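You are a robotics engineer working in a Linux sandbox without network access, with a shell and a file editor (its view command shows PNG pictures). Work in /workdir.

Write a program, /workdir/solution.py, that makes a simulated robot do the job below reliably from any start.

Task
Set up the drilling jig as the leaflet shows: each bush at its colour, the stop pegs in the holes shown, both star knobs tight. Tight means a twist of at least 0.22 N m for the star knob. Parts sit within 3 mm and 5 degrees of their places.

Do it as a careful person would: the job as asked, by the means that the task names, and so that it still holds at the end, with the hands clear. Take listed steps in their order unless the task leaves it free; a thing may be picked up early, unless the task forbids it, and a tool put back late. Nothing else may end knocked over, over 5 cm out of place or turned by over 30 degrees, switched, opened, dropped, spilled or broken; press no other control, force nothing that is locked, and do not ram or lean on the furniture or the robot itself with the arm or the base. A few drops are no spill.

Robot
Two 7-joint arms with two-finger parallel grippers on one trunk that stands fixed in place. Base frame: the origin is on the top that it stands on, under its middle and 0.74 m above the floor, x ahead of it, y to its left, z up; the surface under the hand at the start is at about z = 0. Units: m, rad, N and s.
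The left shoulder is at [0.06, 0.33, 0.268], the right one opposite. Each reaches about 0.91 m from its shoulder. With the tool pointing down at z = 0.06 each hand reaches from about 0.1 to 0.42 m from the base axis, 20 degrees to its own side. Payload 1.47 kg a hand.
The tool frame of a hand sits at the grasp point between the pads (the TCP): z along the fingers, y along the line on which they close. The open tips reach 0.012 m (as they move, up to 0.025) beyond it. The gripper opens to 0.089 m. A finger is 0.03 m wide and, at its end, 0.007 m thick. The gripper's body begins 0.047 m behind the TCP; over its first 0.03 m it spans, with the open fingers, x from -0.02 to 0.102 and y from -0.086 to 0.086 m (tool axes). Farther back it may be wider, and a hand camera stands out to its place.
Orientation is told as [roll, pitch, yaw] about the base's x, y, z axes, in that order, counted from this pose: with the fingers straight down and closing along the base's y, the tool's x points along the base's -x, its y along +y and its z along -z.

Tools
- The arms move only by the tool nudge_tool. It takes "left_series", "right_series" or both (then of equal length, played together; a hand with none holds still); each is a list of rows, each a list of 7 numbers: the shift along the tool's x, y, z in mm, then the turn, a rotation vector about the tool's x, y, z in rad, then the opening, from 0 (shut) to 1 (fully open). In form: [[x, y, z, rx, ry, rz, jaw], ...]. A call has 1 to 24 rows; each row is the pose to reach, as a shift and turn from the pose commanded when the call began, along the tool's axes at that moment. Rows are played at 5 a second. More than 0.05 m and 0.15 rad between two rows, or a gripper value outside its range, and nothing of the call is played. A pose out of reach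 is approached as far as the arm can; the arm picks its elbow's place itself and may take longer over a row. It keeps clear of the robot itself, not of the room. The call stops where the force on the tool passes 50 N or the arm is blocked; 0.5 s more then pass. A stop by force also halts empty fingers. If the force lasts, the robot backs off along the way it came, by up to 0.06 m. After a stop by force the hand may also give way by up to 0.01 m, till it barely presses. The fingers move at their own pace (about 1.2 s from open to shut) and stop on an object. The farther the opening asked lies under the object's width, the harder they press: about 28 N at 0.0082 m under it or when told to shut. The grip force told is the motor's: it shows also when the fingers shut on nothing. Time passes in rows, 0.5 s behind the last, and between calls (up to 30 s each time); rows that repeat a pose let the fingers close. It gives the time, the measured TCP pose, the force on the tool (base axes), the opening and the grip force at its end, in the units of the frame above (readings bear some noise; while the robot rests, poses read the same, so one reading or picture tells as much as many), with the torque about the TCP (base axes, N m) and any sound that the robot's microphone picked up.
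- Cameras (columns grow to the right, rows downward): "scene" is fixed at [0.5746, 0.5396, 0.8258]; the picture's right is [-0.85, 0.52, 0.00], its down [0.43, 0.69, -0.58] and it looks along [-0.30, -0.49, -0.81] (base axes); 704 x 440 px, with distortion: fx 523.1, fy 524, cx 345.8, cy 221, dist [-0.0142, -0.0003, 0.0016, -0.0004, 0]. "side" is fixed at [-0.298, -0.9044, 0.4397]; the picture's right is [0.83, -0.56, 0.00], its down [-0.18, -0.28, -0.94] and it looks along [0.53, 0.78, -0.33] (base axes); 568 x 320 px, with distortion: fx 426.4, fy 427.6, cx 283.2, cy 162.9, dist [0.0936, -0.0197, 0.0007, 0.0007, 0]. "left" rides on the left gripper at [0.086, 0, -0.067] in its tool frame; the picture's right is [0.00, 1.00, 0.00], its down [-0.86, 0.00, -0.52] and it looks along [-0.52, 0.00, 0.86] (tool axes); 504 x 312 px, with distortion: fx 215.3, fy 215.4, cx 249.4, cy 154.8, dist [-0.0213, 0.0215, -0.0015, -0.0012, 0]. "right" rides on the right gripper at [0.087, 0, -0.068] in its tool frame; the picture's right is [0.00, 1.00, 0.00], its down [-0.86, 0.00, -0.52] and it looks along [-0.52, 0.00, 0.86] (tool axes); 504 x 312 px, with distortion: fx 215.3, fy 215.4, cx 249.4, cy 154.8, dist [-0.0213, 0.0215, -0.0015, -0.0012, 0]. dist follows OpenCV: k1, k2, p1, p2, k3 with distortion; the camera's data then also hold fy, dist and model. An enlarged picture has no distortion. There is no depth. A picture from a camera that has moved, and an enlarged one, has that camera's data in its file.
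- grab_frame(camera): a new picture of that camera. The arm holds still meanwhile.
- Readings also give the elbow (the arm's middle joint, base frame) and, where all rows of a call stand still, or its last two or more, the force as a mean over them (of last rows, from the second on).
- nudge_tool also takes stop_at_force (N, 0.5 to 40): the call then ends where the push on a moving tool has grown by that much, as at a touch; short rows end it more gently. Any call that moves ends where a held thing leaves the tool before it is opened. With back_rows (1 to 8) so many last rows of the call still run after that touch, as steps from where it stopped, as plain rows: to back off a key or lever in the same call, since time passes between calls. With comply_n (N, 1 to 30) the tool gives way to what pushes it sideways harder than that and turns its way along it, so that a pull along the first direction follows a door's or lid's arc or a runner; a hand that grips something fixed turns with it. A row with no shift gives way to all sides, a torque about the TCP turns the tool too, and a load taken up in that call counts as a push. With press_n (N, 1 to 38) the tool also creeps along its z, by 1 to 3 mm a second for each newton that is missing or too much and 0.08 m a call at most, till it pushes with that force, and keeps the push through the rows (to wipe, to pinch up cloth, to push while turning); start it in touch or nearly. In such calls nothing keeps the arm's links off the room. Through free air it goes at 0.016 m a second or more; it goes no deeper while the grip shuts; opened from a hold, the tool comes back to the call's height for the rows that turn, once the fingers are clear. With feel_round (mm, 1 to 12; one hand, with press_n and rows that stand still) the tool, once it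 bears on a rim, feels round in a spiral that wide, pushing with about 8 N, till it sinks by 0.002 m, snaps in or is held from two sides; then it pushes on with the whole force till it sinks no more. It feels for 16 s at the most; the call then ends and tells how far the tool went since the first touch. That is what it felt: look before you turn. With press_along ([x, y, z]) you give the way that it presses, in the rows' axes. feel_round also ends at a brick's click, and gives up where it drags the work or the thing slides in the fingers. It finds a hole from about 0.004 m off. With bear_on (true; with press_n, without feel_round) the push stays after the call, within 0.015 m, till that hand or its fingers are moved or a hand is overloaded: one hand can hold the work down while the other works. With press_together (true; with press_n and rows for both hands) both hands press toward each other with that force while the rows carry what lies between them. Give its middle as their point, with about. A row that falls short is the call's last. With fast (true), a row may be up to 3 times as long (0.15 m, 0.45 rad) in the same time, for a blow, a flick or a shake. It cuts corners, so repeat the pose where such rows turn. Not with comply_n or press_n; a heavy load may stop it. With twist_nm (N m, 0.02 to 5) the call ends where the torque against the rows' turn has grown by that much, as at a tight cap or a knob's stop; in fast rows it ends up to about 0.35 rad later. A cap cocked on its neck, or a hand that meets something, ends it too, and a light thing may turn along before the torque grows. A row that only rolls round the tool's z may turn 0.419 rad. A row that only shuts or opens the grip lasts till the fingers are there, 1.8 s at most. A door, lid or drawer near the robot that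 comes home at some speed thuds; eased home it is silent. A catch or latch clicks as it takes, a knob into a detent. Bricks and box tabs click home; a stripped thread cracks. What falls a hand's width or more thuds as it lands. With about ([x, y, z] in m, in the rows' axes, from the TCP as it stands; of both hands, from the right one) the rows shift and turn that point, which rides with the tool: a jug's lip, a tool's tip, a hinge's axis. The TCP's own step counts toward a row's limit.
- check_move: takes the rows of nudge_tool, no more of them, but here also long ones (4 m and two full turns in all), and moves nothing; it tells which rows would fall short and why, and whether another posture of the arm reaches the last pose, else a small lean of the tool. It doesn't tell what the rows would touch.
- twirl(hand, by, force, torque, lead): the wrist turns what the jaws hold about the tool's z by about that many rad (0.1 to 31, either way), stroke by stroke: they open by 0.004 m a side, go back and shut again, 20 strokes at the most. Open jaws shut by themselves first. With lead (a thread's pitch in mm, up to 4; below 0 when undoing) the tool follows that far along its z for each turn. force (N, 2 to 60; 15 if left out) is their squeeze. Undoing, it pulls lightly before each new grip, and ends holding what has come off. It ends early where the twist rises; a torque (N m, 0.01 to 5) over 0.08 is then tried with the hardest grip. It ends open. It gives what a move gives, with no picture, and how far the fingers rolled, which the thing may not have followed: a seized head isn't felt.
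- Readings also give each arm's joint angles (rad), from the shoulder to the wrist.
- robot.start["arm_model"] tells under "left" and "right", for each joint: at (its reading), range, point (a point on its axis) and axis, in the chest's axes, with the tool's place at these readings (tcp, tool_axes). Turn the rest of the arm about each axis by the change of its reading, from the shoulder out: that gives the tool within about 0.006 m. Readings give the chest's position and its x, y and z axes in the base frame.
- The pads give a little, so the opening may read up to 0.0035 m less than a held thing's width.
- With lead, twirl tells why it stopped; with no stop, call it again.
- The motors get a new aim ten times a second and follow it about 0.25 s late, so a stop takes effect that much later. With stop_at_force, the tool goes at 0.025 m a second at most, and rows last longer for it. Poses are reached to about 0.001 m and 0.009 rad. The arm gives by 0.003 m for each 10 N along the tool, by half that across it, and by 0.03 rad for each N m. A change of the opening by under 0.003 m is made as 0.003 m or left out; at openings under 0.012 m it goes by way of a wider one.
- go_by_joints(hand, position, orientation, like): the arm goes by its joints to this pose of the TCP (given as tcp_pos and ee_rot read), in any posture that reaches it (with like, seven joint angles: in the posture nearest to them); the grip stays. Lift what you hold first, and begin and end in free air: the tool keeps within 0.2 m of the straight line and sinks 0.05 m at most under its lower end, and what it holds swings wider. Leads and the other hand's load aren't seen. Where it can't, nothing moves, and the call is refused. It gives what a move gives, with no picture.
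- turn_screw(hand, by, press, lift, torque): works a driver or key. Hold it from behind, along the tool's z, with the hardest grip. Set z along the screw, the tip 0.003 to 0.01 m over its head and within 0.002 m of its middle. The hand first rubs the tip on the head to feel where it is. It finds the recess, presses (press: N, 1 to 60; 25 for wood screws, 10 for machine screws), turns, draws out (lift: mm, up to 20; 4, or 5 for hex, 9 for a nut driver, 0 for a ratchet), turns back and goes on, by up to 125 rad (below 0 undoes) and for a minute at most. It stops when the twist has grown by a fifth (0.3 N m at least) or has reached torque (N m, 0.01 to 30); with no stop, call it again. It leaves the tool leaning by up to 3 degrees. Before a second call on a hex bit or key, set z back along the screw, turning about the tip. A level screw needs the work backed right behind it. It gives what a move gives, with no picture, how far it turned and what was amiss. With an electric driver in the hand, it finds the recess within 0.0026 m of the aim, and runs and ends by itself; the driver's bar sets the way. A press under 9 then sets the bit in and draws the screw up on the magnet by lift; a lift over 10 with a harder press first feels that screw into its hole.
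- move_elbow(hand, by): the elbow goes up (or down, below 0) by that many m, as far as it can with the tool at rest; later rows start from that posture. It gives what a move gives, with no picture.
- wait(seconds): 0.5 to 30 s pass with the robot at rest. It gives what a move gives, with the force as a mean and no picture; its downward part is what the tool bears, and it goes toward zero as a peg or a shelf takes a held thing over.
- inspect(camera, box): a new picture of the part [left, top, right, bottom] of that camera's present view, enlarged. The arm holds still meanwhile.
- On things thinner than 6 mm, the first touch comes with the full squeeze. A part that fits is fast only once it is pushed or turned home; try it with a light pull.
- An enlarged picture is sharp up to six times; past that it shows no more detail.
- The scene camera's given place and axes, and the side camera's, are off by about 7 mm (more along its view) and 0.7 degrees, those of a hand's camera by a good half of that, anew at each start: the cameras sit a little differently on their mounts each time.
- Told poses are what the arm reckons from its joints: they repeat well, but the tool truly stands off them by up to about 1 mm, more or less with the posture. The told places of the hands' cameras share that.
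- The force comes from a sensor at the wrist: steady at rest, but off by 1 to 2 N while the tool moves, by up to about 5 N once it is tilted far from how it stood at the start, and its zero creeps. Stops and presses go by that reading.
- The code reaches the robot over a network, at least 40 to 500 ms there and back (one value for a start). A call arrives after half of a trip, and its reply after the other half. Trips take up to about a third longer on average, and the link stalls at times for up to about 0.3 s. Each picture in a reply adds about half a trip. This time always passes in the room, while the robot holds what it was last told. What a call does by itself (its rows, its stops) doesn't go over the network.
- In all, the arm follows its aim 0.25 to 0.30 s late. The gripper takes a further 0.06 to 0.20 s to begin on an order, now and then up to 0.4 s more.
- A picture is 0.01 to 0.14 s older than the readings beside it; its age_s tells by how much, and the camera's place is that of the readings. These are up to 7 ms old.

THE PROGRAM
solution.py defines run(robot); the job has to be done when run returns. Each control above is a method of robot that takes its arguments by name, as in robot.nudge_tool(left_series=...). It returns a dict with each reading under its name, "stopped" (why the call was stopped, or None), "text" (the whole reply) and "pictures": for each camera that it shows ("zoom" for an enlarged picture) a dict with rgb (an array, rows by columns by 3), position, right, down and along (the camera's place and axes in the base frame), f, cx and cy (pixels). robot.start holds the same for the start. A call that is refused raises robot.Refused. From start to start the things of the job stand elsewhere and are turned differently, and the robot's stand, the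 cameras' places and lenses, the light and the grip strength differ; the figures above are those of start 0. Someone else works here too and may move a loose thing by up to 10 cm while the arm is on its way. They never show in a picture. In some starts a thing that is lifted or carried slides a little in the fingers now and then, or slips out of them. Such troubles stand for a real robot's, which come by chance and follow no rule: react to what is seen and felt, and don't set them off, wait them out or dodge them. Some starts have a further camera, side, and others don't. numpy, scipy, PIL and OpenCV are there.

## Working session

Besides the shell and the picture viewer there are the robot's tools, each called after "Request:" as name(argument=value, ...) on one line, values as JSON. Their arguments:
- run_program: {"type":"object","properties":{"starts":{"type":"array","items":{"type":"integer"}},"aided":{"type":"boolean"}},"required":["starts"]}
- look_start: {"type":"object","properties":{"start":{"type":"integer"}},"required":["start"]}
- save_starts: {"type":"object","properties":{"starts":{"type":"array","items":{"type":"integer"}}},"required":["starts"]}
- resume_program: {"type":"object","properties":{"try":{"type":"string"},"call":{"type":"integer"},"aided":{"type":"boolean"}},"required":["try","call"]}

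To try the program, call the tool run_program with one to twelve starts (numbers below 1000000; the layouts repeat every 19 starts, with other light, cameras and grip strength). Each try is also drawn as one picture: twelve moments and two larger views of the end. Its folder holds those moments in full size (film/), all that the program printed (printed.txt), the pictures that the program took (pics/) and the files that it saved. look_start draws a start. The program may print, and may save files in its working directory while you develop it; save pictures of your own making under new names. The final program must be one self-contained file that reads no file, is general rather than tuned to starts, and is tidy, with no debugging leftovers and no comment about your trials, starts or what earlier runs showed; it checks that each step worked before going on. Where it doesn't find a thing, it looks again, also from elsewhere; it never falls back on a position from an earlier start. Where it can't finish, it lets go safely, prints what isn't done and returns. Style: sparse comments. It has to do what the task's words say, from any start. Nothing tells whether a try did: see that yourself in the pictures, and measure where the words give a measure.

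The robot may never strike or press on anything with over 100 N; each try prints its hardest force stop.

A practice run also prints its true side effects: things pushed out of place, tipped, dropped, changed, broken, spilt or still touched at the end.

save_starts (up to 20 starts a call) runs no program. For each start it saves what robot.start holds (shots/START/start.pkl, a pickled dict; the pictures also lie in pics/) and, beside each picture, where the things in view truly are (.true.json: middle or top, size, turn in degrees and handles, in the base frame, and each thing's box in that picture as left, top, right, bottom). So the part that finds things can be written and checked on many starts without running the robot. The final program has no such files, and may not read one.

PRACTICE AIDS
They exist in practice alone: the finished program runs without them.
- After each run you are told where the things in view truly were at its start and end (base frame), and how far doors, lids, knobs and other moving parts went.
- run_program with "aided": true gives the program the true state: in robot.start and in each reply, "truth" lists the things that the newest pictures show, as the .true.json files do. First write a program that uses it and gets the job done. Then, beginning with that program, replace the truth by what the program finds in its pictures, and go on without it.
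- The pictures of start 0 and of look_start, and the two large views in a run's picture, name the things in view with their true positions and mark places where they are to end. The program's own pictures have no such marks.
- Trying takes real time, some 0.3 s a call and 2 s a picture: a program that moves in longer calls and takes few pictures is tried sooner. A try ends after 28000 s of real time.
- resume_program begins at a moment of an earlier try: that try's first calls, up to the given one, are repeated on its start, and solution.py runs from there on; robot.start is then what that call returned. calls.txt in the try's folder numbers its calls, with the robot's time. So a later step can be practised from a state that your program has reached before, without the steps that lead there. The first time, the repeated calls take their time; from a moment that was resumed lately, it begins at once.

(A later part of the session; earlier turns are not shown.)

```bash
cd /workdir; cat src/30_fit.py src/32_find.py
```

```text
# ---------------------------------------------------------------- fitting shapes to edges

def sample(image, pixels):
    p = np.asarray(pixels, np.float32)
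    flat = p.reshape(-1, 2)
    pad = -len(flat) % 1024 + 1024
    grid = np.vstack([flat, np.zeros((pad, 2), np.float32)]).reshape(-1, 1024, 2)
    out = cv2.remap(image, grid, None, cv2.INTER_LINEAR, borderMode=cv2.BORDER_REPLICATE)
    return out.reshape(-1, *image.shape[2:])[:len(flat)].reshape(p.shape[:-1] + image.shape[2:])


def smooth_of(view):
    if not hasattr(view, 'smooth'):
        view.smooth = cv2.GaussianBlur(view.rgb.astype(np.float32), (0, 0), 0.8)
    return view.smooth


def visible_edges(view, shape, T, screens=()):
    """Points in the part's frame, their pixels, the normals (toward a polygon's inside) and the dark sides."""
    eye = view.T[:3, 3]
    rows = shape.seen_from(apply(inv(T), eye))
    points = apply(T, rows[:, :3])
    pixels = view.project(points)
    keep = view.inside(pixels, 3) & ((points - eye) @ view.T[:3, 2] > 0.02)
    for s in (*screens, *view.screens):
        keep &= ~s.hides(eye, points, 0.6 * MM)
    tangent = unit(view.project(points + rows[:, 3:6] @ T[:3, :3].T * 1e-4) - pixels)
    normal = np.column_stack([tangent[:, 1], -tangent[:, 0]])
    return rows[keep, :3], pixels[keep], normal[keep], rows[keep, 6]


def edge_profiles(view, pixels, normal, dark, reach):
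    """Edge strength along each normal, at half-pixel offsets."""
    offsets = np.arange(-int(2 * reach) - 1, int(2 * reach) + 2) * 0.5
    line = pixels[:, None] + np.r_[offsets[0] - 1, offsets[0] - 0.5, offsets, offsets[-1] + 0.5,
                                   offsets[-1] + 1][:, None] * normal[:, None]
    side = np.column_stack([-normal[:, 1], normal[:, 0]])[:, None]
    colour = sum(sample(smooth_of(view), line + k * side) for k in (-1.2, 0, 1.2)) / 3
    step = colour[:, 4:] - colour[:, :-4]
    strength = np.linalg.norm(step, axis=-1) / np.sqrt(colour.mean(-1).mean(-1, keepdims=True) + 20)
    strength[step.sum(-1) * dark[:, None] > 0] *= 0.2
    return offsets, strength


def match_edges(view, pixels, normal, dark, reach):
    """Offset of the best edge along each normal, and a weight for it."""
    offsets, s = edge_profiles(view, pixels, normal, dark, reach)
    peaks = (s[:, 1:-1] >= s[:, :-2]) & (s[:, 1:-1] > s[:, 2:])
    merit = np.sqrt(s[:, 1:-1]) * peaks * np.exp(-0.7 * (offsets[1:-1] / reach) ** 2)
    i, n = merit.argmax(1) + 1, np.arange(len(s))
    a, b, c = s[n, i - 1], s[n, i], s[n, i + 1]
    offset = offsets[i] + 0.5 * np.clip(0.5 * (a - c) / np.minimum(a - 2 * b + c, -1e-6), -1, 1)
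    return offset, np.clip((b - 0.35) / 1.0, 0, 1) * (merit.max(1) > 0)


def moved_by(T, d, about=np.zeros(3)):
    R = turn(d[3:]) @ T[:3, :3]
    return pose(apply(T, about) + d[:3] - R @ about, R)


def scale_at(view, point):
    """Pixels per metre."""
    return view.f[0] / max((point - view.T[:3, 3]) @ view.T[:3, 2], 0.03)


def fit(views, shape, T, slack, reach, screens=(), axes=np.eye(3)):
    """Refines a pose. slack: its prior spread in mm and degrees along the given axes; reach: search width in m.

    Returns the pose and the share of the visible edges that were found where it puts them."""
    slack = np.array(slack, float) * ([MM] * 3 + [np.pi / 180] * 3)
    basis = np.kron(np.eye(2), axes)[:, slack > 0] * slack[slack > 0]
    x = np.zeros(basis.shape[1])
    for shrink in (1, 0.7, 0.45, 0.25, 0.12, 0, 0):
        found = []
        for view in views:
            now = moved_by(T, basis @ x, shape.middle)
            points, pixels, normal, dark = visible_edges(view, shape, now, screens)
            if len(points):
                width = np.clip(reach * shrink * scale_at(view, now[:3, 3]), 2.0, 60)
                offset, weight = match_edges(view, pixels, normal, dark, width)
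                found.append((view, points, pixels + offset[:, None] * normal, normal, weight, np.full(len(points), width)))
        if not found:
            return T, 0.0
        weight, width = (np.concatenate([f[k] for f in found]) for k in (4, 5))

        def misses(x):
            now = moved_by(T, basis @ x, shape.middle)
            return np.concatenate([((v.project(apply(now, p)) - u) * n).sum(1) for v, p, u, n, _, _ in found])

        r = misses(x)
        J = np.column_stack([(misses(x + e * 1e-3) - r) / 1e-3 for e in np.eye(len(x))])
        step = np.zeros(len(x))
        for soft in (0.6, 0.4, 0.3, 0.25, 0.25):
            w = weight / (1 + ((r + J @ step) / (soft * width)) ** 2) ** 2 / (0.4 * width + 0.7) ** 2
            step = -np.linalg.solve(J.T @ (J * w[:, None]) + np.eye(len(x)), J.T @ (w * r) + x)
        x = x + step
    hits = weight * np.exp(-0.5 * ((r + J @ step) / 1.0) ** 2)
    return moved_by(T, basis @ x, shape.middle), float(hits.sum() / max(len(hits), 20))
# ---------------------------------------------------------------- finding shapes by paint and edges

# Relative to the bench top: log(R/G), log(B/G), the darkest and the brightest log level; then spread and most glare.
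PAINTS = {'bench': (0, 0, -1.5, 0.2, 0.035, 0.2), 'beech': (0.01, -0.14, 0.2, 0.9, 0.04, 0.35),
          'pine': (-0.09, -0.11, 0.25, 1.0, 0.04, 0.3), 'birch': (-0.12, 0.06, 0.35, 1.2, 0.035, 0.5),
          'grey': (-0.25, 0.19, -0.4, 1.4, 0.06, 0), 'black': (-0.24, 0.19, -1.4, 0.25, 0.075, 0),
          'brass': (0.08, -0.8, -1.2, 1.0, 0.14, 0.45), 'yellow': (-0.07, -0.75, -0.4, 1.1, 0.08, 0.55),
          'red': (0.55, 0.06, -0.8, 0.8, 0.08, 0.55), 'green': (-0.62, -0.17, -0.8, 0.8, 0.08, 0.55),
          'blue': (-0.6, 0.52, -0.8, 0.8, 0.07, 0.45)}
GLARE = np.array([-0.26, 0.21])
LOOK_ALIKE = [('pine', 'birch'), ('brass', 'yellow'), ('grey', 'black')]


def tones_of(view):
    logs = np.log(smooth_of(view) + 8)
    return np.dstack([logs[..., 0] - logs[..., 1], logs[..., 2] - logs[..., 1], logs.mean(-1)])


def bench_hue(view):
    """The bench's hue in this camera, from a picture that shows much of it."""
    pixels = np.stack(np.meshgrid(np.arange(2, view.width, 4), np.arange(2, view.height, 4)), -1).reshape(-1, 2)
    x, y, _ = view.on_level(pixels, 0).T
    tones = tones_of(view)[pixels[:, 1], pixels[:, 0]][(x > 0) & (x < 0.62) & (np.abs(y) < 0.55)]
    mode = np.array([0.28, -0.22, 4.45])
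    for width in (2, 1.5, 1, 1, 0.7, 0.7):
        weights = np.exp(-0.5 * (((tones - mode) / (width * np.array([0.06, 0.06, 0.25]))) ** 2).sum(1)) + 1e-12
        mode = weights @ tones / weights.sum()
    return mode[:2]


def paint_map(view, paint):
    """How likely each pixel is to show this paint."""
    def likeness(name):
        *hue, low, high, spread, glare = PAINTS[name]
        off, way, level = tones[..., :2] - np.float32(hue), np.float32(GLARE - hue), tones[..., 2]
        off -= np.clip(off @ way / (way @ way + 1e-6), -0.5 * glare, glare)[..., None] * way
        return np.exp(-0.5 * (((off / spread) ** 2).sum(-1) + ((level - np.clip(level, low, high)) / 0.15) ** 2))

    if paint not in view.maps:
        tones = tones_of(view) - np.r_[view.hue, 0].astype(np.float32)
        levels = tones[..., 2][np.linalg.norm(tones[..., :2], axis=-1) < 0.035]
        tones[..., 2] -= np.median(levels) if len(levels) > 4000 else 4.3
        like = {name: likeness(name) for name in PAINTS}
        for name in PAINTS:
            kin = next((group for group in LOOK_ALIKE if name in group), (name,))
            others = np.max([like[other] for other in PAINTS if other not in kin], axis=0)
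            view.maps[name] = (like[name] / (like[name] + others + 0.04)).astype(np.float16)
    return view.maps[paint]


def edge_map(view, blur):
    """The colour gradient's tensor (xx, xy, yy) at a blur in pixels."""
    blur = round(max(blur, 0.9), 1)
    if blur not in view.maps:
        image = cv2.GaussianBlur(view.rgb.astype(np.float32), (0, 0), blur)
        gx, gy = (cv2.Sobel(image, -1, *d) * blur / 8 / np.sqrt(image.mean(-1, keepdims=True) + 20) for d in ((1, 0), (0, 1)))
        view.maps[blur] = np.dstack([(gx * gx).sum(-1), (gx * gy).sum(-1), (gy * gy).sum(-1)]).astype(np.float32)
    return view.maps[blur]


def uncovered(view, solids):
    """A mask of the pixels that show none of these solids."""
    mask = np.zeros((view.height, view.width), np.uint8)
    mask[2:-2, 2:-2] = 1
    for s in solids:
        corners = s.surface(0.02)
        corners = corners[(corners - view.T[:3, 3]) @ view.T[:3, 2] > 0.01]
        if len(corners):
            cv2.fillConvexPoly(mask, cv2.convexHull(np.clip(view.project(corners), -9000, 9000).astype(np.int32)), 0)
    return mask


def look_up(view, image, points):
    """An image's values at these points, and whether they are in the picture and not behind a finger."""
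    if not hasattr(view, 'free'):
        view.free = uncovered(view, view.screens)
    pixels = np.clip(view.project(points) + 0.5, 0, [view.width - 1, view.height - 1]).astype(int)
    return image[pixels[..., 1], pixels[..., 0]], view.free[pixels[..., 1], pixels[..., 0]]


def painted(view, shape, T, shifts=np.zeros((1, 3))):
    """The share of a shape's faces that show its paint, for each shift of its pose."""
    points, weights = shape.faces_seen(T, view.T[:3, 3])
    values, seen = look_up(view, paint_map(view, shape.paint), points + shifts[:, None])
    return (values * seen) @ weights / np.maximum(seen @ weights, 0.7 * weights.sum() + 1e-9)


def outlined(view, shape, T, shifts, step):
    """How well a shape's edges lie on the picture's, to within a step, for each shift of its pose."""
    rows = shape.seen_from(apply(inv(T), view.T[:3, 3]))
    rows = rows[::len(rows) // 90 + 1]
    points = apply(T, rows[:, :3])
    tx, ty = unit(view.project(points + rows[:, 3:6] @ T[:3, :3].T * 1e-4) - view.project(points)).T
    tensor, seen = look_up(view, edge_map(view, 0.55 * step * scale_at(view, apply(T, shape.middle))), points + shifts[:, None])
    xx, xy, yy = np.moveaxis(tensor, -1, 0)
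    along = np.maximum(xx * tx * tx + 2 * xy * tx * ty + yy * ty * ty, 0)
    across = np.maximum(np.sqrt(np.maximum(xx + yy - along, 0)) - np.sqrt(along), 0)
    return (across / (across + 0.5) * seen).sum(1) / np.maximum(seen.sum(1), 0.7 * len(rows))


def guesses(view, kind, spots, step):
    """(merit, pose, stance) of the best places for a part among the spots under its middle, best first."""
    shape, centre, found = SHAPES[kind], spots.mean(0), []
    for stance, rests in enumerate(RESTS[kind]):
        own = []
        for rest in rests:
            T = shifted(rest, centre)
            paint = painted(view, shape, T, spots - centre)
            keep = np.argsort(-paint)[:60 if shape.radius < 0.05 else 1500]
            keep = keep[paint[keep] > max(0.15, 0.6 * paint.max())]
            if len(keep):
                merit = outlined(view, shape, T, spots[keep] - centre, step) * np.sqrt(paint[keep])
                own.append((merit.max(), shifted(rest, spots[keep[merit.argmax()]]), stance))
        own.sort(key=lambda g: -g[0])
        found += own[:1] + [g for g in own if between(g[1], own[0][1])[1] > 0.3][:1]
    return sorted(found, key=lambda g: -g[0])


def grid(centre, half_x, half_y, step):
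    x, y = np.meshgrid(np.arange(-half_x, half_x + 1e-9, step), np.arange(-half_y, half_y + 1e-9, step), indexing='ij')
    return np.stack([centre[0] + x, centre[1] + y, 0 * x], -1)


def step_for(kind):
    return float(np.clip(SHAPES[kind].radius / 14, 0.003, 0.008))


def scan(view, kind, spots, known):
    """Guesses for each patch of the part's paint in a wide picture. spots: a grid on what the part may rest on."""
    shape, step = SHAPES[kind], step_for(kind)
    tops = spots + Z * apply(RESTS[kind][0][0], shape.hull[np.abs(shape.solids[0].distance(shape.hull)) < 1e-4])[:, 2].max()
    paint, seen = look_up(view, paint_map(view, shape.paint) * cv2.erode(uncovered(view, known), None), tops)
    paint = ndimage.gaussian_filter(paint.astype(float) * seen * ((tops - view.T[:3, 3]) @ view.T[:3, 2] > 0.05), 1.3)
    likely, found = paint > 0.25, []
    while likely.any() and len(found) < 14:
        best = spots[np.unravel_index(np.argmax(paint * likely), paint.shape)]
        near = np.linalg.norm((spots - best)[..., :2], axis=-1) < 1.3 * shape.radius
        found.append(guesses(view, kind, spots[near & ndimage.binary_dilation(likely)], step)[:1])
        likely &= ~near
    return [g for one in found for g in one]


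def level_axes(T):
    """Upright axes whose y lies along the part's y, or across a part that has tipped."""
    y = unit(np.cross(Z, T[:3, 2]) if abs(T[2, 2]) < 0.9 else T[:3, 1] * [1, 1, 0])
    return np.column_stack([np.cross(y, Z), y, Z])


def judge(views, kind, T, reach, height=0.0, screens=()):
    """A resting part's fitted pose, and a score for its edges and its paint. height: how unsure that is, in mm."""
    shape, tipped = SHAPES[kind], abs(T[2, 2]) < 0.9
    slack = (reach / MM, reach / MM, height, 4 * (kind == 'fence'), 3 * (tipped and kind not in ('fence', 'riser')),
             0 if kind in ROUND and not tipped else 5)
    T, edges = fit(views, shape, T, slack, reach, screens, level_axes(T))
    return T, edges * np.sqrt(min(1.0, 1.5 * max(painted(view, shape, T)[0] for view in views)))
```

```bash
cd /workdir; cat src/40_eyes.py
```

```text
# ---------------------------------------------------------------- looking round

COUNTS = {'holder': 1, 'bar': 1, 'washer': 2, 'fence': 1, 'riser': 2, 'knob': 2, **dict.fromkeys(BORES, 1), 'peg': 2}
RIVALS = ('yellow', 'peg', 'knob', 'washer')
SEEN, SURE = 0.42, 0.66


def cube(point, half):
    return point + half * np.array(list(itertools.product((-1, 1), repeat=3)))


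def calibrate(views, T):
    """The camera's error on its mount and the plate's pose, from pictures of the plate taken from all round."""
    shape, mount = SHAPES['plate'], np.eye(4)

    def changed(x):
        return mount @ pose(x[:3] * MM, turn(x[3:6] * MM)), moved_by(T, np.r_[x[6:8], 0, 0, 0, x[8]] * MM)

    def misses(x):
        tried, plate = changed(x)
        out = [x * 0.02]
        for view, points, pixels, normal, weight in found:
            view.mount = tried
            out.append(((view.project(apply(plate, points)) - pixels) * normal).sum(1) * weight)
        return np.concatenate(out)

    for reach in (0.008, 0.003, 0.001, 0.001):
        found = []
        for view in views:
            view.mount = mount
            points, pixels, normal, dark = visible_edges(view, shape, fit([view], shape, T, (5, 5, 5, 0.3, 0.3, 1), reach)[0])
            if len(points):
                offset, weight = match_edges(view, pixels, normal, dark, 2.0)
                found.append((view, points, pixels + offset[:, None] * normal, normal, weight))
        best = least_squares(misses, np.zeros(9), loss='soft_l1', f_scale=0.5)
        mount, T = changed(best.x)
    return mount, T, np.median(np.abs(best.fun))


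def marks_of(view, T):
    """The bar's pose with its colour marks toward its -x, their order from its +y, and how plainly they show."""
    readings = []
    for way in (T, T @ flat_pose(0, 0, 0, np.pi)):
        points = apply(way, np.array([[(x, y + dy, 14) for x in (-16, -14) for dy in (-7, 0, 7)] for _, y in BUSH_HOLES]) * MM)
        shares = {c: np.prod(look_up(view, paint_map(view, c), points), axis=0).mean(1) for c in BORES}
        readings += [(np.mean([shares[c][i] for i, c in enumerate(order)]), order, way) for order in itertools.permutations(BORES)]
    best, second = sorted(readings, key=lambda r: -r[0])[:2]
    return best[2], best[1], best[0] - second[0]


class Eyes:
    """Finds the things on the bench and keeps the room's list of them."""

    def __init__(self, room):
        self.room, self.wide = room, []

    def overview(self, arm, point, distances=(0.36, 0.44, 0.3), **options):
        if not any(self.room.go_to_see(arm, point, d, **options) for d in distances):
            return None
        view = arm.look()
        if arm.hue is None:
            arm.hue = view.hue = bench_hue(view)
        return view

    def find_plate(self):
        room = self.room
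        for y, arm in itertools.product((0.0, 0.15, -0.15), room.arms[::-1]):
            view = self.overview(arm, np.array([0.28, y, 0]), (0.48, 0.54))
            found = scan(view, 'plate', grid((0.3, 0.05), 0.2, 0.4, step_for('plate')), []) if view else []
            for _, T, _ in sorted(found, key=lambda g: -g[0])[:2]:
                T, score = judge([view], 'plate', T, 0.012, 5)
                if score > 0.55:
                    room.plate = Thing('plate', flat_pose(*T[:2, 3], 0, yaw_of(T)), score)
                    room.things.append(room.plate)
                    return
        raise Trouble('the base plate was not found')

    def learn_camera(self, arm):
        room, plate, views = self.room, self.room.plate, []
        self.overview(arm, plate.middle - 0.08 * X)
        for distance in (1.0, 1.3):
            for yaw, pitch, d, y in ((0, 0.2, 0.19, 0.08), (0, 0.2, 0.19, -0.08), (1.57, 0, 0.22, 0), (1.57, 0.54, 0.34, 0),
                                     (3.14, 0.3, 0.19, 0.08), (3.14, 0.3, 0.19, -0.08), (-1.57, 0, 0.22, 0), (-1.57, 0.5, 0.3, 0)):
                if room.go_to_see(arm, apply(plate.T, [0, y, PLATE_TOP * MM]), d * distance,
                                  lambda back, R: abs(wrap(yaw_of(R) - np.pi - yaw)), pitches=(pitch,)):
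                    views.append(arm.look(apply(plate.T, plate.shape.hull * 1.05)))
            if len(views) >= 5:
                arm.align(views)
                arm.mount, arm.plate, miss = calibrate(views, plate.T)
                log('calibrated', arm.side, len(views), arm.mount[:3, 3] * 1e3, np.degrees(turn_of(arm.mount[:3, :3])), arm.plate[:3, 3] * 1e3, np.degrees(yaw_of(arm.plate)), miss)
                if miss < 0.6:
                    plate.T = arm.plate
                    return
        raise Trouble(f'the {arm.side} camera could not be lined up with the plate')

    def find_leaflet(self):
        room = self.room
        for (y, x), arm in itertools.product(((0, -0.5), (0.08, -0.3), (-0.08, -0.65)), room.by_nearness(room.plate.middle)):
            view = self.overview(arm, apply(room.plate.T, [0.22, y, 0.14]), (0.4, 0.46), pitches=(0.0, -0.2),
                                 cost=lambda back, R: np.linalg.norm(back - [x, 0, 0.85]), screened=False)
            spots = grid(apply(room.plate.T, [0.23, 0, 0]), 0.1, 0.18, 0.008).reshape(-1, 3)
            for _, T, _ in guesses(view, 'leaflet', spots, 0.008) if view else []:
                T, score = judge([view], 'leaflet', T, 0.012)
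                log('leaflet', apply(T, [0.0965, 0, 0]), np.degrees(yaw_of(T)) - 90, score)
                if score > 0.5:
                    room.leaflet = T
                    return
        raise Trouble('the leaflet was not found')

    def read_leaflet(self):
        """The holes that the leaflet's view from above shows pegs in."""
        room, expected = self.room, self.room.leaflet @ PLAN
        for (x, distance), arm in itertools.product(((-0.6, 0.3), (-0.4, 0.36), (-0.75, 0.42)), room.by_nearness(expected[:3, 3])):
            if room.go_to_see(arm, expected[:3, 3], distance, lambda back, R: np.linalg.norm(back - [x, 0, 0.8]), pitches=(0.0, -0.2)):
                view = arm.look(apply(expected, SHAPES['plan'].hull * 1.4))
                T, score = fit([view], SHAPES['plan'], expected, (6, 6, 3, 1, 1, 2), 0.009, axes=expected[:3, :3])
                discs = np.array([ring(4, 0, hole, n=8)[:, :3] for hole in PEG_HOLES]) * PLAN_SCALE
                tones, seen = look_up(view, tones_of(view), apply(T, discs))
                blueness = tones[..., 1].mean(1)
                order = np.argsort(blueness)
                log('plan', score, (inv(expected) @ T)[:3, 3] * 1e3, blueness)
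                if score > 0.6 and seen.all() and blueness[order[2]] - blueness[order[1]] > 0.15:
                    return [PEG_HOLES[i] for i in sorted(order[:2])]
        raise Trouble('the leaflet could not be read')

    def slabs(self):
        return [t.solids()[0] for t in self.room.things if t.kind in ('plate', 'holder') or (t.kind == 'bar' and t.fitted)]

    def ground(self, spots):
        """The spots, raised to about where a part would rest on a slab or in its holes."""
        spots = np.array(spots)
        for slab in self.slabs():
            over = slab.distance(spots * [1, 1, 0] + Z * slab.T[2, 3]) < 0
            spots[over, 2] = np.maximum(spots[over, 2], slab.T[2, 3] + slab.half[2] - 0.007)
        return spots

    def sinking(self, kind, T):
        """How far a part lies above the surface, or the seat in a hole, that it is nearest to."""
        middle, levels = apply(T, SHAPES[kind].middle), [0.0, STAND_HEIGHTS.get(kind, 0) * MM]
        for slab in self.slabs():
            if slab.distance(np.r_[middle[:2], slab.T[2, 3]]) < 0.01:
                top = slab.T[2, 3] + slab.half[2]
                levels += [top, top - SHANKS.get(kind, 0) * MM * (T[2, 2] > 0.95)]
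        return min(apply(T, SHAPES[kind].hull)[:, 2].min() - np.array(levels), key=abs)

    def refine(self, views, kind, T, reach, without=()):
        screens = self.room.low(without) + self.room.tall() + self.room.bases
        T, score = judge(views, kind, T, reach, 8, screens)
        above, ray = self.sinking(kind, T), apply(T, SHAPES[kind].middle) - views[-1].T[:3, 3]
        if above < 4 * MM:
            rested, again = judge(views, kind, shifted(T, -ray * above / ray[2]), 1.5 * MM, 0, screens)
            if again > 0.85 * score or above < -1.5 * MM:
                return rested, again
        return T, 0.9 * score

    def is_free(self, kind, T, without=()):
        room, middle = self.room, apply(T, SHAPES[kind].middle)
        solids = room.low(without) + room.tall() + room.bases + room.fixtures() * (kind not in STAND_HEIGHTS)
        return clearance(middle[None], solids) > (-1 if kind == 'washer' else 4) * MM

    def identify(self, view, kinds, point, radius, without=()):
        """The part, of one of these kinds, that a close picture shows near the point; or None."""
        found = []
        for kind in kinds:
            step = max(step_for(kind) * 0.55, radius / 16)
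            spots = self.ground(grid(point, radius, radius, step)).reshape(-1, 3)
            tried = guesses(view, kind, spots, step)
            for merit, T, _ in [g for g in tried if g[0] > 0.7 * tried[0][0]][:6]:
                T, score = self.refine([view], kind, T, 2 * step, without)
                log('      tried', kind, round(merit, 2), round(score, 2), apply(T, SHAPES[kind].middle) * 1e3, round(np.degrees(tilt_of(T))))
                score *= 1.0 if T[2, 2] > 0.9 else 0.88
                if score > SEEN and self.is_free(kind, T, without):
                    found.append(Thing(kind, T, score))
        best = max(found, key=lambda t: t.score, default=None)
        if best and best.kind == 'bar':
            best.T, best.marks, plain = marks_of(view, best.T)
            log('marks', best.marks, plain)
            return best if plain > 0.12 else None
        return best

    def come_close(self, point, radius, aside):
        """The arm whose camera now looks at the point from near by, or None."""
        for arm, distance in itertools.product(self.room.by_nearness(point), np.array([0.19, 0.3, 0.42]) + radius):
            outward = turn(Z * aside) @ unit((point - arm.base) * [1, 1, 0])
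            if self.room.go_to_see(arm, point, distance, lambda back, R: abs(back[2] - 0.9) - 0.3 * back @ outward,
                                   pitches=(-0.25, 0.0, 0.2, 0.4)):
                return arm
        return None

    def examine(self, kind, point, aside=0.0):
        """Takes a close look at a place where a part of this kind may be."""
        radius = SHAPES[kind].radius
        arm = self.come_close(point, radius, aside)
        return arm and self.identify(arm.look(cube(point, 0.85 * radius + 0.018)), RIVALS if kind in RIVALS else (kind,),
                                     point, 0.02 + 0.1 * radius)

    def look_again(self, arm, thing):
        """Brings a part's pose up to date from where the hand hovers. Returns how far it has shifted and turned."""
        was, radius = thing.T, thing.shape.radius
        view = arm.look(cube(thing.middle, 0.85 * radius + 0.012))
        T, score = self.refine([view], thing.kind, was, 3 * MM, [thing])
        if score < min(0.85 * thing.score, SURE):
            other = self.identify(view, (thing.kind,), thing.middle, 0.025, [thing])
            if other and other.score > score + 0.05:
                T, score = other.T, other.score
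        log('again', thing.kind, round(score, 2), (T - was)[:3, 3] * 1e3, round(np.degrees(between(was, T)[1]), 1))
        if score < SEEN:
            raise Trouble(f'the {thing.name} is no longer where it was')
        thing.T = T
        return between(was, T)

    def survey(self, turn_by=0.0):
        """Wide pictures of the whole bench."""
        self.wide = []
        for arm, side in zip(self.room.arms, (1, -1)):
            for x, y in ((-0.19, 0.14), (0.1, 0.14), (0.12, 0.45), (-0.19, 0.45)):
                point = apply(self.room.plate.T, [x, side * y, 0])
                self.glance(arm, np.maximum(point, [0.15, -9, 0]), turn_by)

    def glance(self, arm, point, turn_by=0.0):
        outward = turn(Z * turn_by) @ unit((point - arm.base) * [1, 1, 0])
        view = self.overview(arm, point, cost=lambda back, R: 1 - back[2] + 0.15 * R[:, 0] @ -outward)
        self.wide += [view] * bool(view)
        return view

    def candidates(self, kind):
        room, found = self.room, []
        (near, far), (right, left) = BENCH
        spots = apply(room.plate.T, grid(((near + far) / 2, 0), (far - near) / 2, left, step_for(kind)))
        spots = self.ground(spots)
        known = room.low(room.all_of('plate') + room.all_of('holder')) + room.bases + POLE + room.card()
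        known += room.fixtures() * (kind not in STAND_HEIGHTS)
        for view in self.wide:
            found += [(merit, apply(T, SHAPES[kind].middle)) for merit, T, _ in scan(view, kind, spots, known) if self.is_free(kind, T)]
        best = []
        for merit, point in sorted(found, key=lambda f: -f[0]):
            if merit > 0.2 and all(np.linalg.norm(point - other) > 0.012 + 0.3 * SHAPES[kind].radius for _, other in best):
                best.append((merit, point))
        log('candidates', kind, [(round(m, 2), (p * 1e3).round().tolist()) for m, p in best[:5]])
        return [point for _, point in best]

    def missing(self):
        return [kind for kind, count in COUNTS.items() if len(self.room.all_of(kind)) < count]

    def note(self, thing):
        room = self.room
        room.things.append(thing)
        log('FOUND', thing.kind, round(thing.score, 2), thing.middle * 1e3, 'tilt', round(np.degrees(tilt_of(thing.T))), 'yaw', round(np.degrees(yaw_of(thing.T))))
        if thing.kind == 'bar' and abs(thing.T[2, 3] - STAND_HEIGHTS['bar'] * MM) < 0.003 and 'bar' not in room.stands:
            room.stands['bar'] = [s.moved(thing.T) for s in BAR_REST]
        pair = [t.T[:3, 3] for t in room.all_of('washer') if abs(t.T[2, 3] - 0.022) < 0.003]
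        if thing.kind == 'washer' and len(pair) == 2:
            at = flat_pose(*np.mean(pair, axis=0)[:2], 0, np.arctan2(*(pair[1] - pair[0])[1::-1]))
            room.stands['washer'] = [s.moved(at) for s in WASHER_STAND]

    def confirmed(self, thing, aside, enough):
        """A doubtful find counts once a look from another side agrees with it."""
        if thing is None or thing.score > SURE:
            return thing
        again = self.examine(thing.kind, thing.middle, aside + 1.7)
        if again is None or again.score > SURE:
            return again
        agree = again.kind == thing.kind and np.linalg.norm(again.middle - thing.middle) < 0.006
        return max(thing, again, key=lambda t: t.score) if agree and thing.score + again.score > 2 * enough else None

    def pursue(self, aside=0.0, enough=0.53):
        """Follows up the wide pictures for each kind that is short."""
        for kind in self.missing():
            for point in self.candidates(kind)[:6] if kind in self.missing() else []:
                if kind in self.missing() and clearance(point[None], self.room.low()) > -2 * MM * (kind != 'washer'):
                    thing = self.confirmed(self.examine(kind, point, aside), aside, enough)
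                    if thing and thing.kind in self.missing():
                        self.note(thing)

    def take_stock(self, near=None):
        """Looks for the parts that are short, first round a place where one was lost."""
        for turn_by in (0.0, 2.0) if near is not None else ():
            if self.missing():
                self.wide = []
                any(self.glance(arm, near * [1, 1, 0], turn_by) for arm in self.room.by_nearness(near))
                self.pursue(turn_by)
        for turn_by, enough in ((0.0, 0.53), (1.4, 0.5), (-1.4, 0.45)):
            if self.missing():
                self.survey(turn_by)
                self.pursue(turn_by, enough)
```

```bash
cd /workdir; cat src/50_grips.py src/52_hands.py
```

```text
# ---------------------------------------------------------------- grips

# Per kind, in mm: width between the pads, height of the grip on the part, and its depths from the tips, best first.
HOLDS = {'fence': (18, 27, 9, 4), 'riser': (36, 22, 12, 5), 'bar': (38, 7, 6, 4), 'washer': (24, 1.25, 3.25, 1.8, 0.3),
         'knob': (35, 18.5, 9.5, 4), 'peg': (22, 23, 6.5, 3), **dict.fromkeys(BORES, (22, 20, 4.8, 3))}
TURNS = {'fence': 2, 'bar': 1, 'riser': 4, 'knob': 6}
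# In mm above its seat: where a part first meets what it goes into or onto, and where the fingers may let go of it.
ENTRIES = {'riser': STUD_TOP - PLATE_TOP, 'bar': STUD_TOP - 48, 'washer': STUD_TOP - BAR_TOP,
           'knob': STUD_TOP - BAR_TOP - 2.5, **SHANKS}
EARLY = {'fence': 4, 'washer': 7, 'peg': 7, **dict.fromkeys(BORES, 7)}
REGRIP_COST, PASS_COST = 1.6, 3.5


class Grip:
    """A tool pose in the part's frame. The part's point centre lies deep from the tips and across from the pads' middle."""

    def __init__(self, cost, width, R, centre, deep, across=0.0):
        self.cost, self.width = cost, width * MM
        self.T = pose(np.array(centre) * MM - R @ [across * MM, 0, tip_reach(self.width) - deep * MM], R)


def lean_of(grasp):
    """The angle between the tool's axis and the part's."""
    return np.pi - tilt_of(grasp)


def variants(kind, T):
    n = TURNS.get(kind, 24)
    return [T @ flat_pose(0, 0, 0, 2 * np.pi * k / n) for k in range(n)]


def upper_grips(kind):
    """Grips that leave the part's underside free."""
    width, height, *depths = HOLDS[kind]
    leans = [0.0] + [s * lean for lean in (0.15, 0.3, 0.45, 0.65, 0.9) for s in (-1, 1)]
    offsets = {'riser': (0, -8, 8, -15, 15), 'fence': (0,), 'bar': (0,)}.get(kind, (0, -8, 8))
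    yaws = {'fence': (np.pi / 2,), 'bar': (np.pi / 2, -np.pi / 2)}.get(kind, (0.0,))
    places = (0, -25, 25, -50, 50) if kind in ('fence', 'bar') else (0,)
    return [Grip(2 * abs(lean) + abs(across) / 35 + abs(along) / 45 + 0.4 * depths.index(deep),
                 width, tool_down(yaw, lean), (0, along, height), deep, across)
            for lean, across, yaw, along, deep in itertools.product(leans, offsets, yaws, places, depths)]


def lower_grips(kind):
    """Grips on a part that has tipped, which leave its top free for the other hand."""
    if kind == 'fence':
        return [Grip(0.3 * abs(lean), width, R @ turn(Z * flip) @ turn(Y * lean), (0, along, height), deep)
                for width, R, height, deep in ((24, turn(Y * np.pi / 2) @ turn(Z * np.pi / 2), 25, 5), (18, turn(Z * np.pi / 2), 17, 5))
                for flip in (0, np.pi) for along in (-25, 25) for lean in (0, -0.3, 0.3)]
    if kind in ('bar', 'washer'):
        return []
    width, height, deep = (36, 7, 8) if kind == 'riser' else (16, 5, 5)
    grips = [Grip(0.0, width, turn(Y * lean), (0, 0, height), deep) for lean in (0, -0.3, 0.3)]
    return grips + [Grip(abs(lean - 1.45), width, tool_down(0, s * lean), (0, 0, height), deep, s * across)
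                    for s in (-1, 1) for lean, across in ((1.34, 10), (1.57, 10), (1.9, 10), (2.2, 10))]


GRIPS = {kind: sorted(upper_grips(kind), key=lambda grip: grip.cost) for kind in HOLDS}
PASSES = {kind: lower_grips(kind) for kind in HOLDS}


def hand_room(T, gap, solids):
    """Free space round the hand at a pose and on its way there; the body counts as needing 5 mm more."""
    fingers, least = finger_points(round(gap / MM)), 0.012
    for at in (T, backed(T, 0.02), backed(T, 0.05), shifted(T, Z * 0.02)):
        least = min(clearance(apply(at, fingers), solids, least), clearance(apply(at, HAND_POINTS), solids, least + 0.005) - 0.005)
        if least < 0:
            break
    return least


class Planner:
    """Chooses the arm, the grip and the places for a part."""

    def __init__(self, room):
        self.room, self.chance = room, np.random.default_rng(0)

    def stands(self, arm, poses, tool, gaps, without):
        """(cost, part's pose, opening) for those of the part's poses at which the arm can hold it so, best first."""
        room, likely, sure = self.room, [], []
        for T in poses:
            at = T @ tool
            _, radius, _, lean_x, lean_y, twist = arm.polar(at)
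            lean = np.hypot(lean_x, lean_y)
            if abs(twist) < 2.7 and lean < 1.15 and radius < 0.76 and room.keeps_off_bases(arm, at) \
                    and min(apply(at, finger_points(round(gaps[0] / MM)))[:, 2].min() + 4.3 * MM, apply(at, HAND_POINTS)[:, 2].min()) > 5 * MM:
                likely.append((0.5 * lean + 0.1 * (twist / 2) ** 4 + 2 * max(0.0, radius - 0.45), T))
        solids = [s for s in room.solids([without])[1:] if s.distance(poses[0][:3, 3]) < 0.3] if likely else []
        for least, T in sorted(likely, key=lambda option: option[0]) + [(np.inf, None)]:
            sure.sort(key=lambda option: option[0])
            while sure and sure[0][0] < least + 0.05:
                option = sure.pop(0)
                if all(room.posture(arm, backed(option[1] @ tool, by)) is not None for by in (0.0, 0.05)):
                    yield option
            if T is not None:
                free = [(hand_room(T @ tool, gap, solids), gap) for gap in gaps]
                sure += sorted((least + 1.2 * np.exp(-f / 0.002) + 30 * (max(gaps) - gap), T, gap) for f, gap in free if f > 0.7 * MM)[:1]

    def picks(self, arm, thing, grip, T=None):
        return self.stands(arm, variants(thing.kind, thing.T if T is None else T), grip.T,
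                           (grip.width + 0.008, grip.width + 0.014), thing)

    def places(self, arm, thing, tool, width, T):
        return self.stands(arm, variants(thing.kind, T), tool, (width + 0.006,), thing)

    def seats(self, arm, thing, tool, width, goal):
        """Ways to put the part in its seat with this grasp. A knob has to be held squarely, to be turned."""
        off_axis = np.hypot(*inv(tool)[:2, 3]) > 2.5 * MM and thing.kind == 'knob'
        if off_axis or lean_of(tool) > (0.05 if thing.kind == 'knob' else 0.52):
            return iter(())
        return self.places(arm, thing, tool, width, shifted(goal, Z * EARLY.get(thing.kind, 0) * MM))

    def plans(self, thing, goal, whim):
        """(arm, grip, part's pose, opening) to take a part by, best first; whim is how far chance may change their order."""
        found = []
        for grip in GRIPS[thing.kind]:
            if sum(plan[0] < grip.cost + 0.1 - whim for plan in found) >= 5:
                break
            for arm in self.room.arms:
                picks = list(itertools.islice(self.picks(arm, thing, grip), 2))
                if picks:
                    then = next(self.seats(arm, thing, grip.T, grip.width, goal), (REGRIP_COST,))[0]
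                    found += [(grip.cost + cost + then, arm, grip, T, gap) for cost, T, gap in picks]
        for grip, arm in itertools.product(PASSES[thing.kind] * bool(tilt_of(thing.T) > 0.6), self.room.arms):
            for cost, T, gap in itertools.islice(self.picks(arm, thing, grip), 2):
                found.append((PASS_COST + grip.cost + cost, arm, grip, T, gap))
        found.sort(key=lambda plan: plan[0] + whim * self.chance.random())
        log('plans', thing.kind, len(found), ' | '.join(f'{c:.2f} {a.side[0]} g{g.cost:.2f} lean{lean_of(g.T):.2f} gap{gap * 1e3:.0f} r{a.polar(T @ g.T)[1]:.3f} tw{a.polar(T @ g.T)[5]:.1f}' for c, a, g, T, gap in found[:3]))
        return [plan[1:] for plan in found]

    def resting_places(self, arm, goal):
        """Free places on the bench for the held part; with a goal, such as it can go straight there from."""
        thing, room = arm.held, self.room
        solids = room.solids()[1:]
        spots = grid((0.3, 0), 0.16, 0.52, 0.02).reshape(-1, 3)
        spots = spots[np.abs(spots[:, 1] - room.plate.T[1, 3]) < 0.53]
        free = np.min([s.distance(spots + Z * 0.005) for s in solids], axis=0) - min(thing.shape.radius, 0.03)
        cost = 30 * np.maximum(0.06 - free, 0) + np.linalg.norm(spots - arm.T[:3, 3], axis=1)
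        lift = max(0.0, 1.5 * MM - apply(inv(arm.grasp), finger_points(round(arm.gap / MM)))[:, 2].min())
        for spot in spots[np.argsort(cost)[:360:3]] if lift < 0.01 else ():
            for yaw in (0, 0.8, 1.6, 2.4) if thing.kind in ('fence', 'bar', 'riser') else (0,):
                T = flat_pose(*spot[:2], lift, yaw)
                if clearance(np.vstack([s.surface(0.01) for s in thing.solids(T)]), solids) < 0.02:
                    continue
                place = next(self.places(arm, thing, inv(arm.grasp), arm.gap, T), None)
                if place and (goal is None or any(next(self.picks(other, thing, grip, shifted(place[1], -Z * lift)), None)
                                                  and next(self.seats(other, thing, grip.T, grip.width, goal), None)
                                                  for grip in GRIPS[thing.kind][:14] for other in room.arms)):
                    yield place[1]

    def meetings(self, giver, taker):
        """(part's pose in the air, taker's tool in the part's frame, its width) for a hand-over."""
        thing, room, give = giver.held, self.room, inv(giver.grasp)
        hand = [s.moved(give) for s in HAND_BODY + finger_solids(giver.gap) + finger_solids(giver.gap + 0.012)]
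        options = []
        for grip in GRIPS[thing.kind]:
            for T in variants(thing.kind, np.eye(4))[::3 if thing.kind in ROUND else 1] if lean_of(grip.T) < 0.01 else ():
                free = hand_room(T @ grip.T, grip.width + 0.012, hand)
                if free > 1.5 * MM:
                    options.append((0.5 * grip.cost + 2 * np.exp(-free / 0.005), T @ grip.T, grip.width))
        solids, across = room.solids(), unit(taker.base - giver.base)
        for _, take, width in sorted(options, key=lambda option: option[0])[:8]:
            apart = unit(give[:3, 2] - take[:3, 2])
            down = unit(np.cross(apart, np.cross(give[:3, 2] + take[:3, 2] + 0.05 * give[:3, 0], apart)))
            for roll, point in itertools.product((0, -0.5, 0.5, 1.57, -1.57, 3.14), ((0.3, 0, 0.3), (0.36, 0, 0.38))):
                R = np.column_stack([across, -Z, np.cross(across, -Z)]) @ np.array([apart, down, np.cross(apart, down)])
                T = pose(point, turn(Y * roll) @ R)
                if all(clearance(apply(at, HAND_POINTS), solids) > 0.04 and room.posture(arm, at) is not None
                       for arm, tool in ((giver, give), (taker, take)) for at in (T @ tool, backed(T @ tool, 0.08))):
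                    yield T, take, width
                    break
# ---------------------------------------------------------------- taking and carrying

IN_HAND = np.array([3, 0.7, 3, 1, 5, 1])


def corners_of(thing, T=None, grow=1.25):
    points = apply(thing.T if T is None else T, thing.shape.hull)
    middle = (points.min(0) + points.max(0)) / 2
    return middle + (points - middle) * grow


def hover_for(thing):
    return 0.12 if thing.shape.radius > 0.05 else 0.07


class Hands:
    """Takes parts, passes them from hand to hand and sets them down."""

    def __init__(self, room, eyes):
        self.room, self.eyes, self.planner = room, eyes, Planner(room)

    def pick(self, thing, goal, whim):
        """The arm that now holds the part; None if the part has shifted, so that the grip has to be chosen anew."""
        room = self.room
        for arm, grip, T, gap in self.planner.plans(thing, goal, whim)[:10]:
            if room.travel(arm, backed(T @ grip.T, hover_for(thing))) and arm.reaches([T @ grip.T]):
                break
        else:
            raise Trouble(f'no grip on the {thing.name} can be reached')
        arm.set_gap(gap + 0.02)
        tool = inv(thing.T) @ T @ grip.T
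        distance, angle = self.eyes.look_again(arm, thing)
        if distance > 2.5 * MM or angle > 0.07:
            return None
        at = thing.T @ tool
        tips = apply(shifted(at, -Z * 2 * MM), finger_points(round(gap / MM)))
        flat = thing.kind == 'washer' and clearance(tips, room.solids([thing])) < 0.0
        self.close_on(arm, thing, at, grip.width, gap, 2 * MM * flat)
        arm.origin = thing.T
        self.note_hold(arm)
        on_jig = room.plate.solids()[0].distance(thing.middle * [1, 1, 0]) < 1e-6
        up = shifted(arm.aim, Z * (0.022 + ENTRIES[thing.kind] * MM * on_jig))
        if arm.follow([up], step=0.01, stop_at_force=35) or arm.follow([backed(arm.aim, 0.04)], step=0.02):
            raise Trouble(f'the {thing.name} could not be lifted')
        return arm

    def close_on(self, arm, thing, at, width, gap, beyond=0.0):
        """beyond: how far the fingertips feel on for the surface under a thin part."""
        arm.opening = gap
        arm.follow([at], step=0.01, stop_at_force=5)
        if between(arm.T, at)[0] > 3 * MM:
            raise Trouble(f'the fingers met something on their way to the {thing.name}')
        if beyond:
            arm.follow([shifted(at, -Z * 2 * beyond)], step=0.5 * MM, stop_at_force=2)
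        arm.set_gap(0.0)
        if abs(arm.gap - width) > 4 * MM:
            arm.set_gap(gap)
            raise Trouble(f'the fingers missed the {thing.name}')
        arm.held, arm.width, arm.grasp, arm.bias = thing, width, inv(arm.T) @ thing.T, np.zeros(3)

    def note_hold(self, arm):
        """Sees how the closing fingers have centred and turned the part, and notes how it looks there."""
        thing = arm.held
        view = arm.look(corners_of(thing))
        axes, back = view.tool[:3, :3], inv(view.tool)
        T, score = fit([view], thing.shape, thing.T, (2, 3, 0.1, 1.5, 1.5, 4), 3 * MM, axes=axes)
        if score > 0.3:
            free, better = fit([view], thing.shape, T, IN_HAND, 2 * MM, axes=axes)
            free = back @ free
            was, now = (apply(back @ at, thing.shape.middle) for at in (thing.T, T))
            log('hold', thing.kind, round(score, 2), round(better, 2), (now - was) * 1e3, np.degrees(turn_of((back @ T)[:3, :3] @ arm.grasp[:3, :3].T)))
            doubt = np.array([0.5, 0, 9]) * MM
            middle = now - np.clip(now - was, -doubt, doubt)
            arm.grasp = free if better > score + 0.15 else shifted(free, middle - apply(free, thing.shape.middle))
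            arm.bias = (free - arm.grasp)[:3, 3]

    def has_slid(self, arm):
        """Measures the part in the fingers anew."""
        thing, was = arm.held, arm.grasp
        if arm.is_empty:
            raise Trouble(f'the {thing.name} has left the fingers')
        view = arm.look(corners_of(thing, arm.T @ was, 1.25 + 0.01 / thing.shape.radius))
        tries = [(0, 0, 0, 1)] + [(x, z, angle, 1.5) for x, z, angle in itertools.product((-6, 0, 6), (0, 6), (-0.25, 0, 0.25))]
        best, most = None, 0.0
        for x, z, angle, wide in tries:
            start = shifted(moved_by(was, np.r_[x * MM, 0, z * MM, 0, angle, 0], apply(inv(was), Z * 0.018)), arm.bias)
            T, score = fit([view], thing.shape, view.tool @ start, wide * IN_HAND, wide * 3 * MM, axes=view.tool[:3, :3])
            if score > most + 0.03:
                best, most = T, score
            if most > 0.55:
                break
        if most < 0.3:
            raise Trouble(f'the {thing.name} is not to be seen in the fingers')
        now = shifted(inv(view.tool) @ best, -arm.bias)
        middle = apply(was, thing.shape.middle)
        moved, ray = apply(now, thing.shape.middle) - middle, unit(middle - arm.camera[:3, 3])
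        log('held', thing.kind, round(most, 2), moved * 1e3, np.degrees(turn_of(now[:3, :3] @ was[:3, :3].T)), 'across', round(np.linalg.norm(np.cross(moved, ray)) * 1e3, 2), 'along', round(moved @ ray * 1e3, 2))
        slid = np.linalg.norm(np.cross(moved, ray)) > 0.7 * MM or abs(moved @ ray) > 3 * MM or between(was, now)[1] > 0.043
        if slid:
            arm.grasp = now
        return slid

    def let_go(self, arm, T):
        thing = arm.held
        arm.set_gap(arm.width + 0.007)
        arm.held, thing.T = None, T
        top = backed(arm.aim, 0.03)
        if arm.follow([top], step=0.01, stop_at_force=6):
            arm.set_gap(arm.width + 0.014)
            if arm.follow([top], step=0.01, stop_at_force=6):
                raise Trouble(f'the fingers caught on something beside the {thing.name}')
        arm.follow([backed(arm.aim, hover_for(thing) - 0.03)])
        arm.set_gap(arm.width + 0.03)

    def set_down(self, arm, goal=None):
        """Stands the held part on a free place on the bench, or else puts it back where it was taken from."""
        thing, room = arm.held, self.room
        free = (T for onward in (goal, None) for T in itertools.islice(self.planner.resting_places(arm, onward), 4))
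        for T in itertools.chain(free, [arm.origin] * (arm.origin is not None)):
            if room.travel(arm, shifted(T @ inv(arm.grasp), Z * 0.06)) and arm.reaches([T @ inv(arm.grasp)]):
                self.has_slid(arm)
                at = T @ inv(arm.grasp)
                arm.follow([shifted(at, Z * 0.004)], step=0.01, stop_at_force=4) \
                    or arm.follow([shifted(at, -Z * 0.004)], step=0.001, stop_at_force=2.5)
                log('>> set down', (arm.T - at)[:3, 3] * 1e3)
                if arm.T[2, 3] < at[2, 3] + 0.003:
                    return self.let_go(arm, T if T is arm.origin else shifted(T, -Z * T[2, 3]))
                arm.follow([shifted(arm.aim, Z * 0.06)])
        raise Trouble(f'there is no place to set the {thing.name} down')

    def hand_over(self, giver):
        """Passes the held part to the other hand, which takes it from its top."""
        room, thing, taker = self.room, giver.held, self.room.other(giver)
        for T, take, width in itertools.islice(self.planner.meetings(giver, taker), 6):
            if (room.travel(giver, T @ inv(giver.grasp)) and room.travel(taker, backed(T @ take, 0.08), alone=False)
                    and taker.reaches([T @ take])):
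                break
        else:
            raise Trouble(f'the hands find no way to pass the {thing.name}')
        taker.set_gap(width + 0.03)
        self.has_slid(giver)
        thing.T = giver.T @ giver.grasp
        views = [arm.look(corners_of(thing, grow=1.5)) for arm in (giver, taker)]
        views[1].screens += [s.moved(giver.T) for s in finger_solids(giver.gap)]
        thing.T, score = fit(views, thing.shape, thing.T, (2, 2, 2, 2, 2, 2), 3 * MM)
        log('meeting', round(score, 2), (thing.T - giver.T @ giver.grasp)[:3, 3] * 1e3, np.degrees(turn_of(thing.T[:3, :3] @ (giver.T @ giver.grasp)[:3, :3].T)))
        if score < 0.3:
            raise Trouble(f'the {thing.name} is not to be seen between the hands')
        self.close_on(taker, thing, thing.T @ take, width, width + 0.012)
        giver.set_gap(giver.width + 0.012)
        giver.held = taker.origin = None
        giver.follow([backed(giver.aim, 0.08)], step=0.01, stop_at_force=8)
        self.note_hold(taker)
        return taker
```

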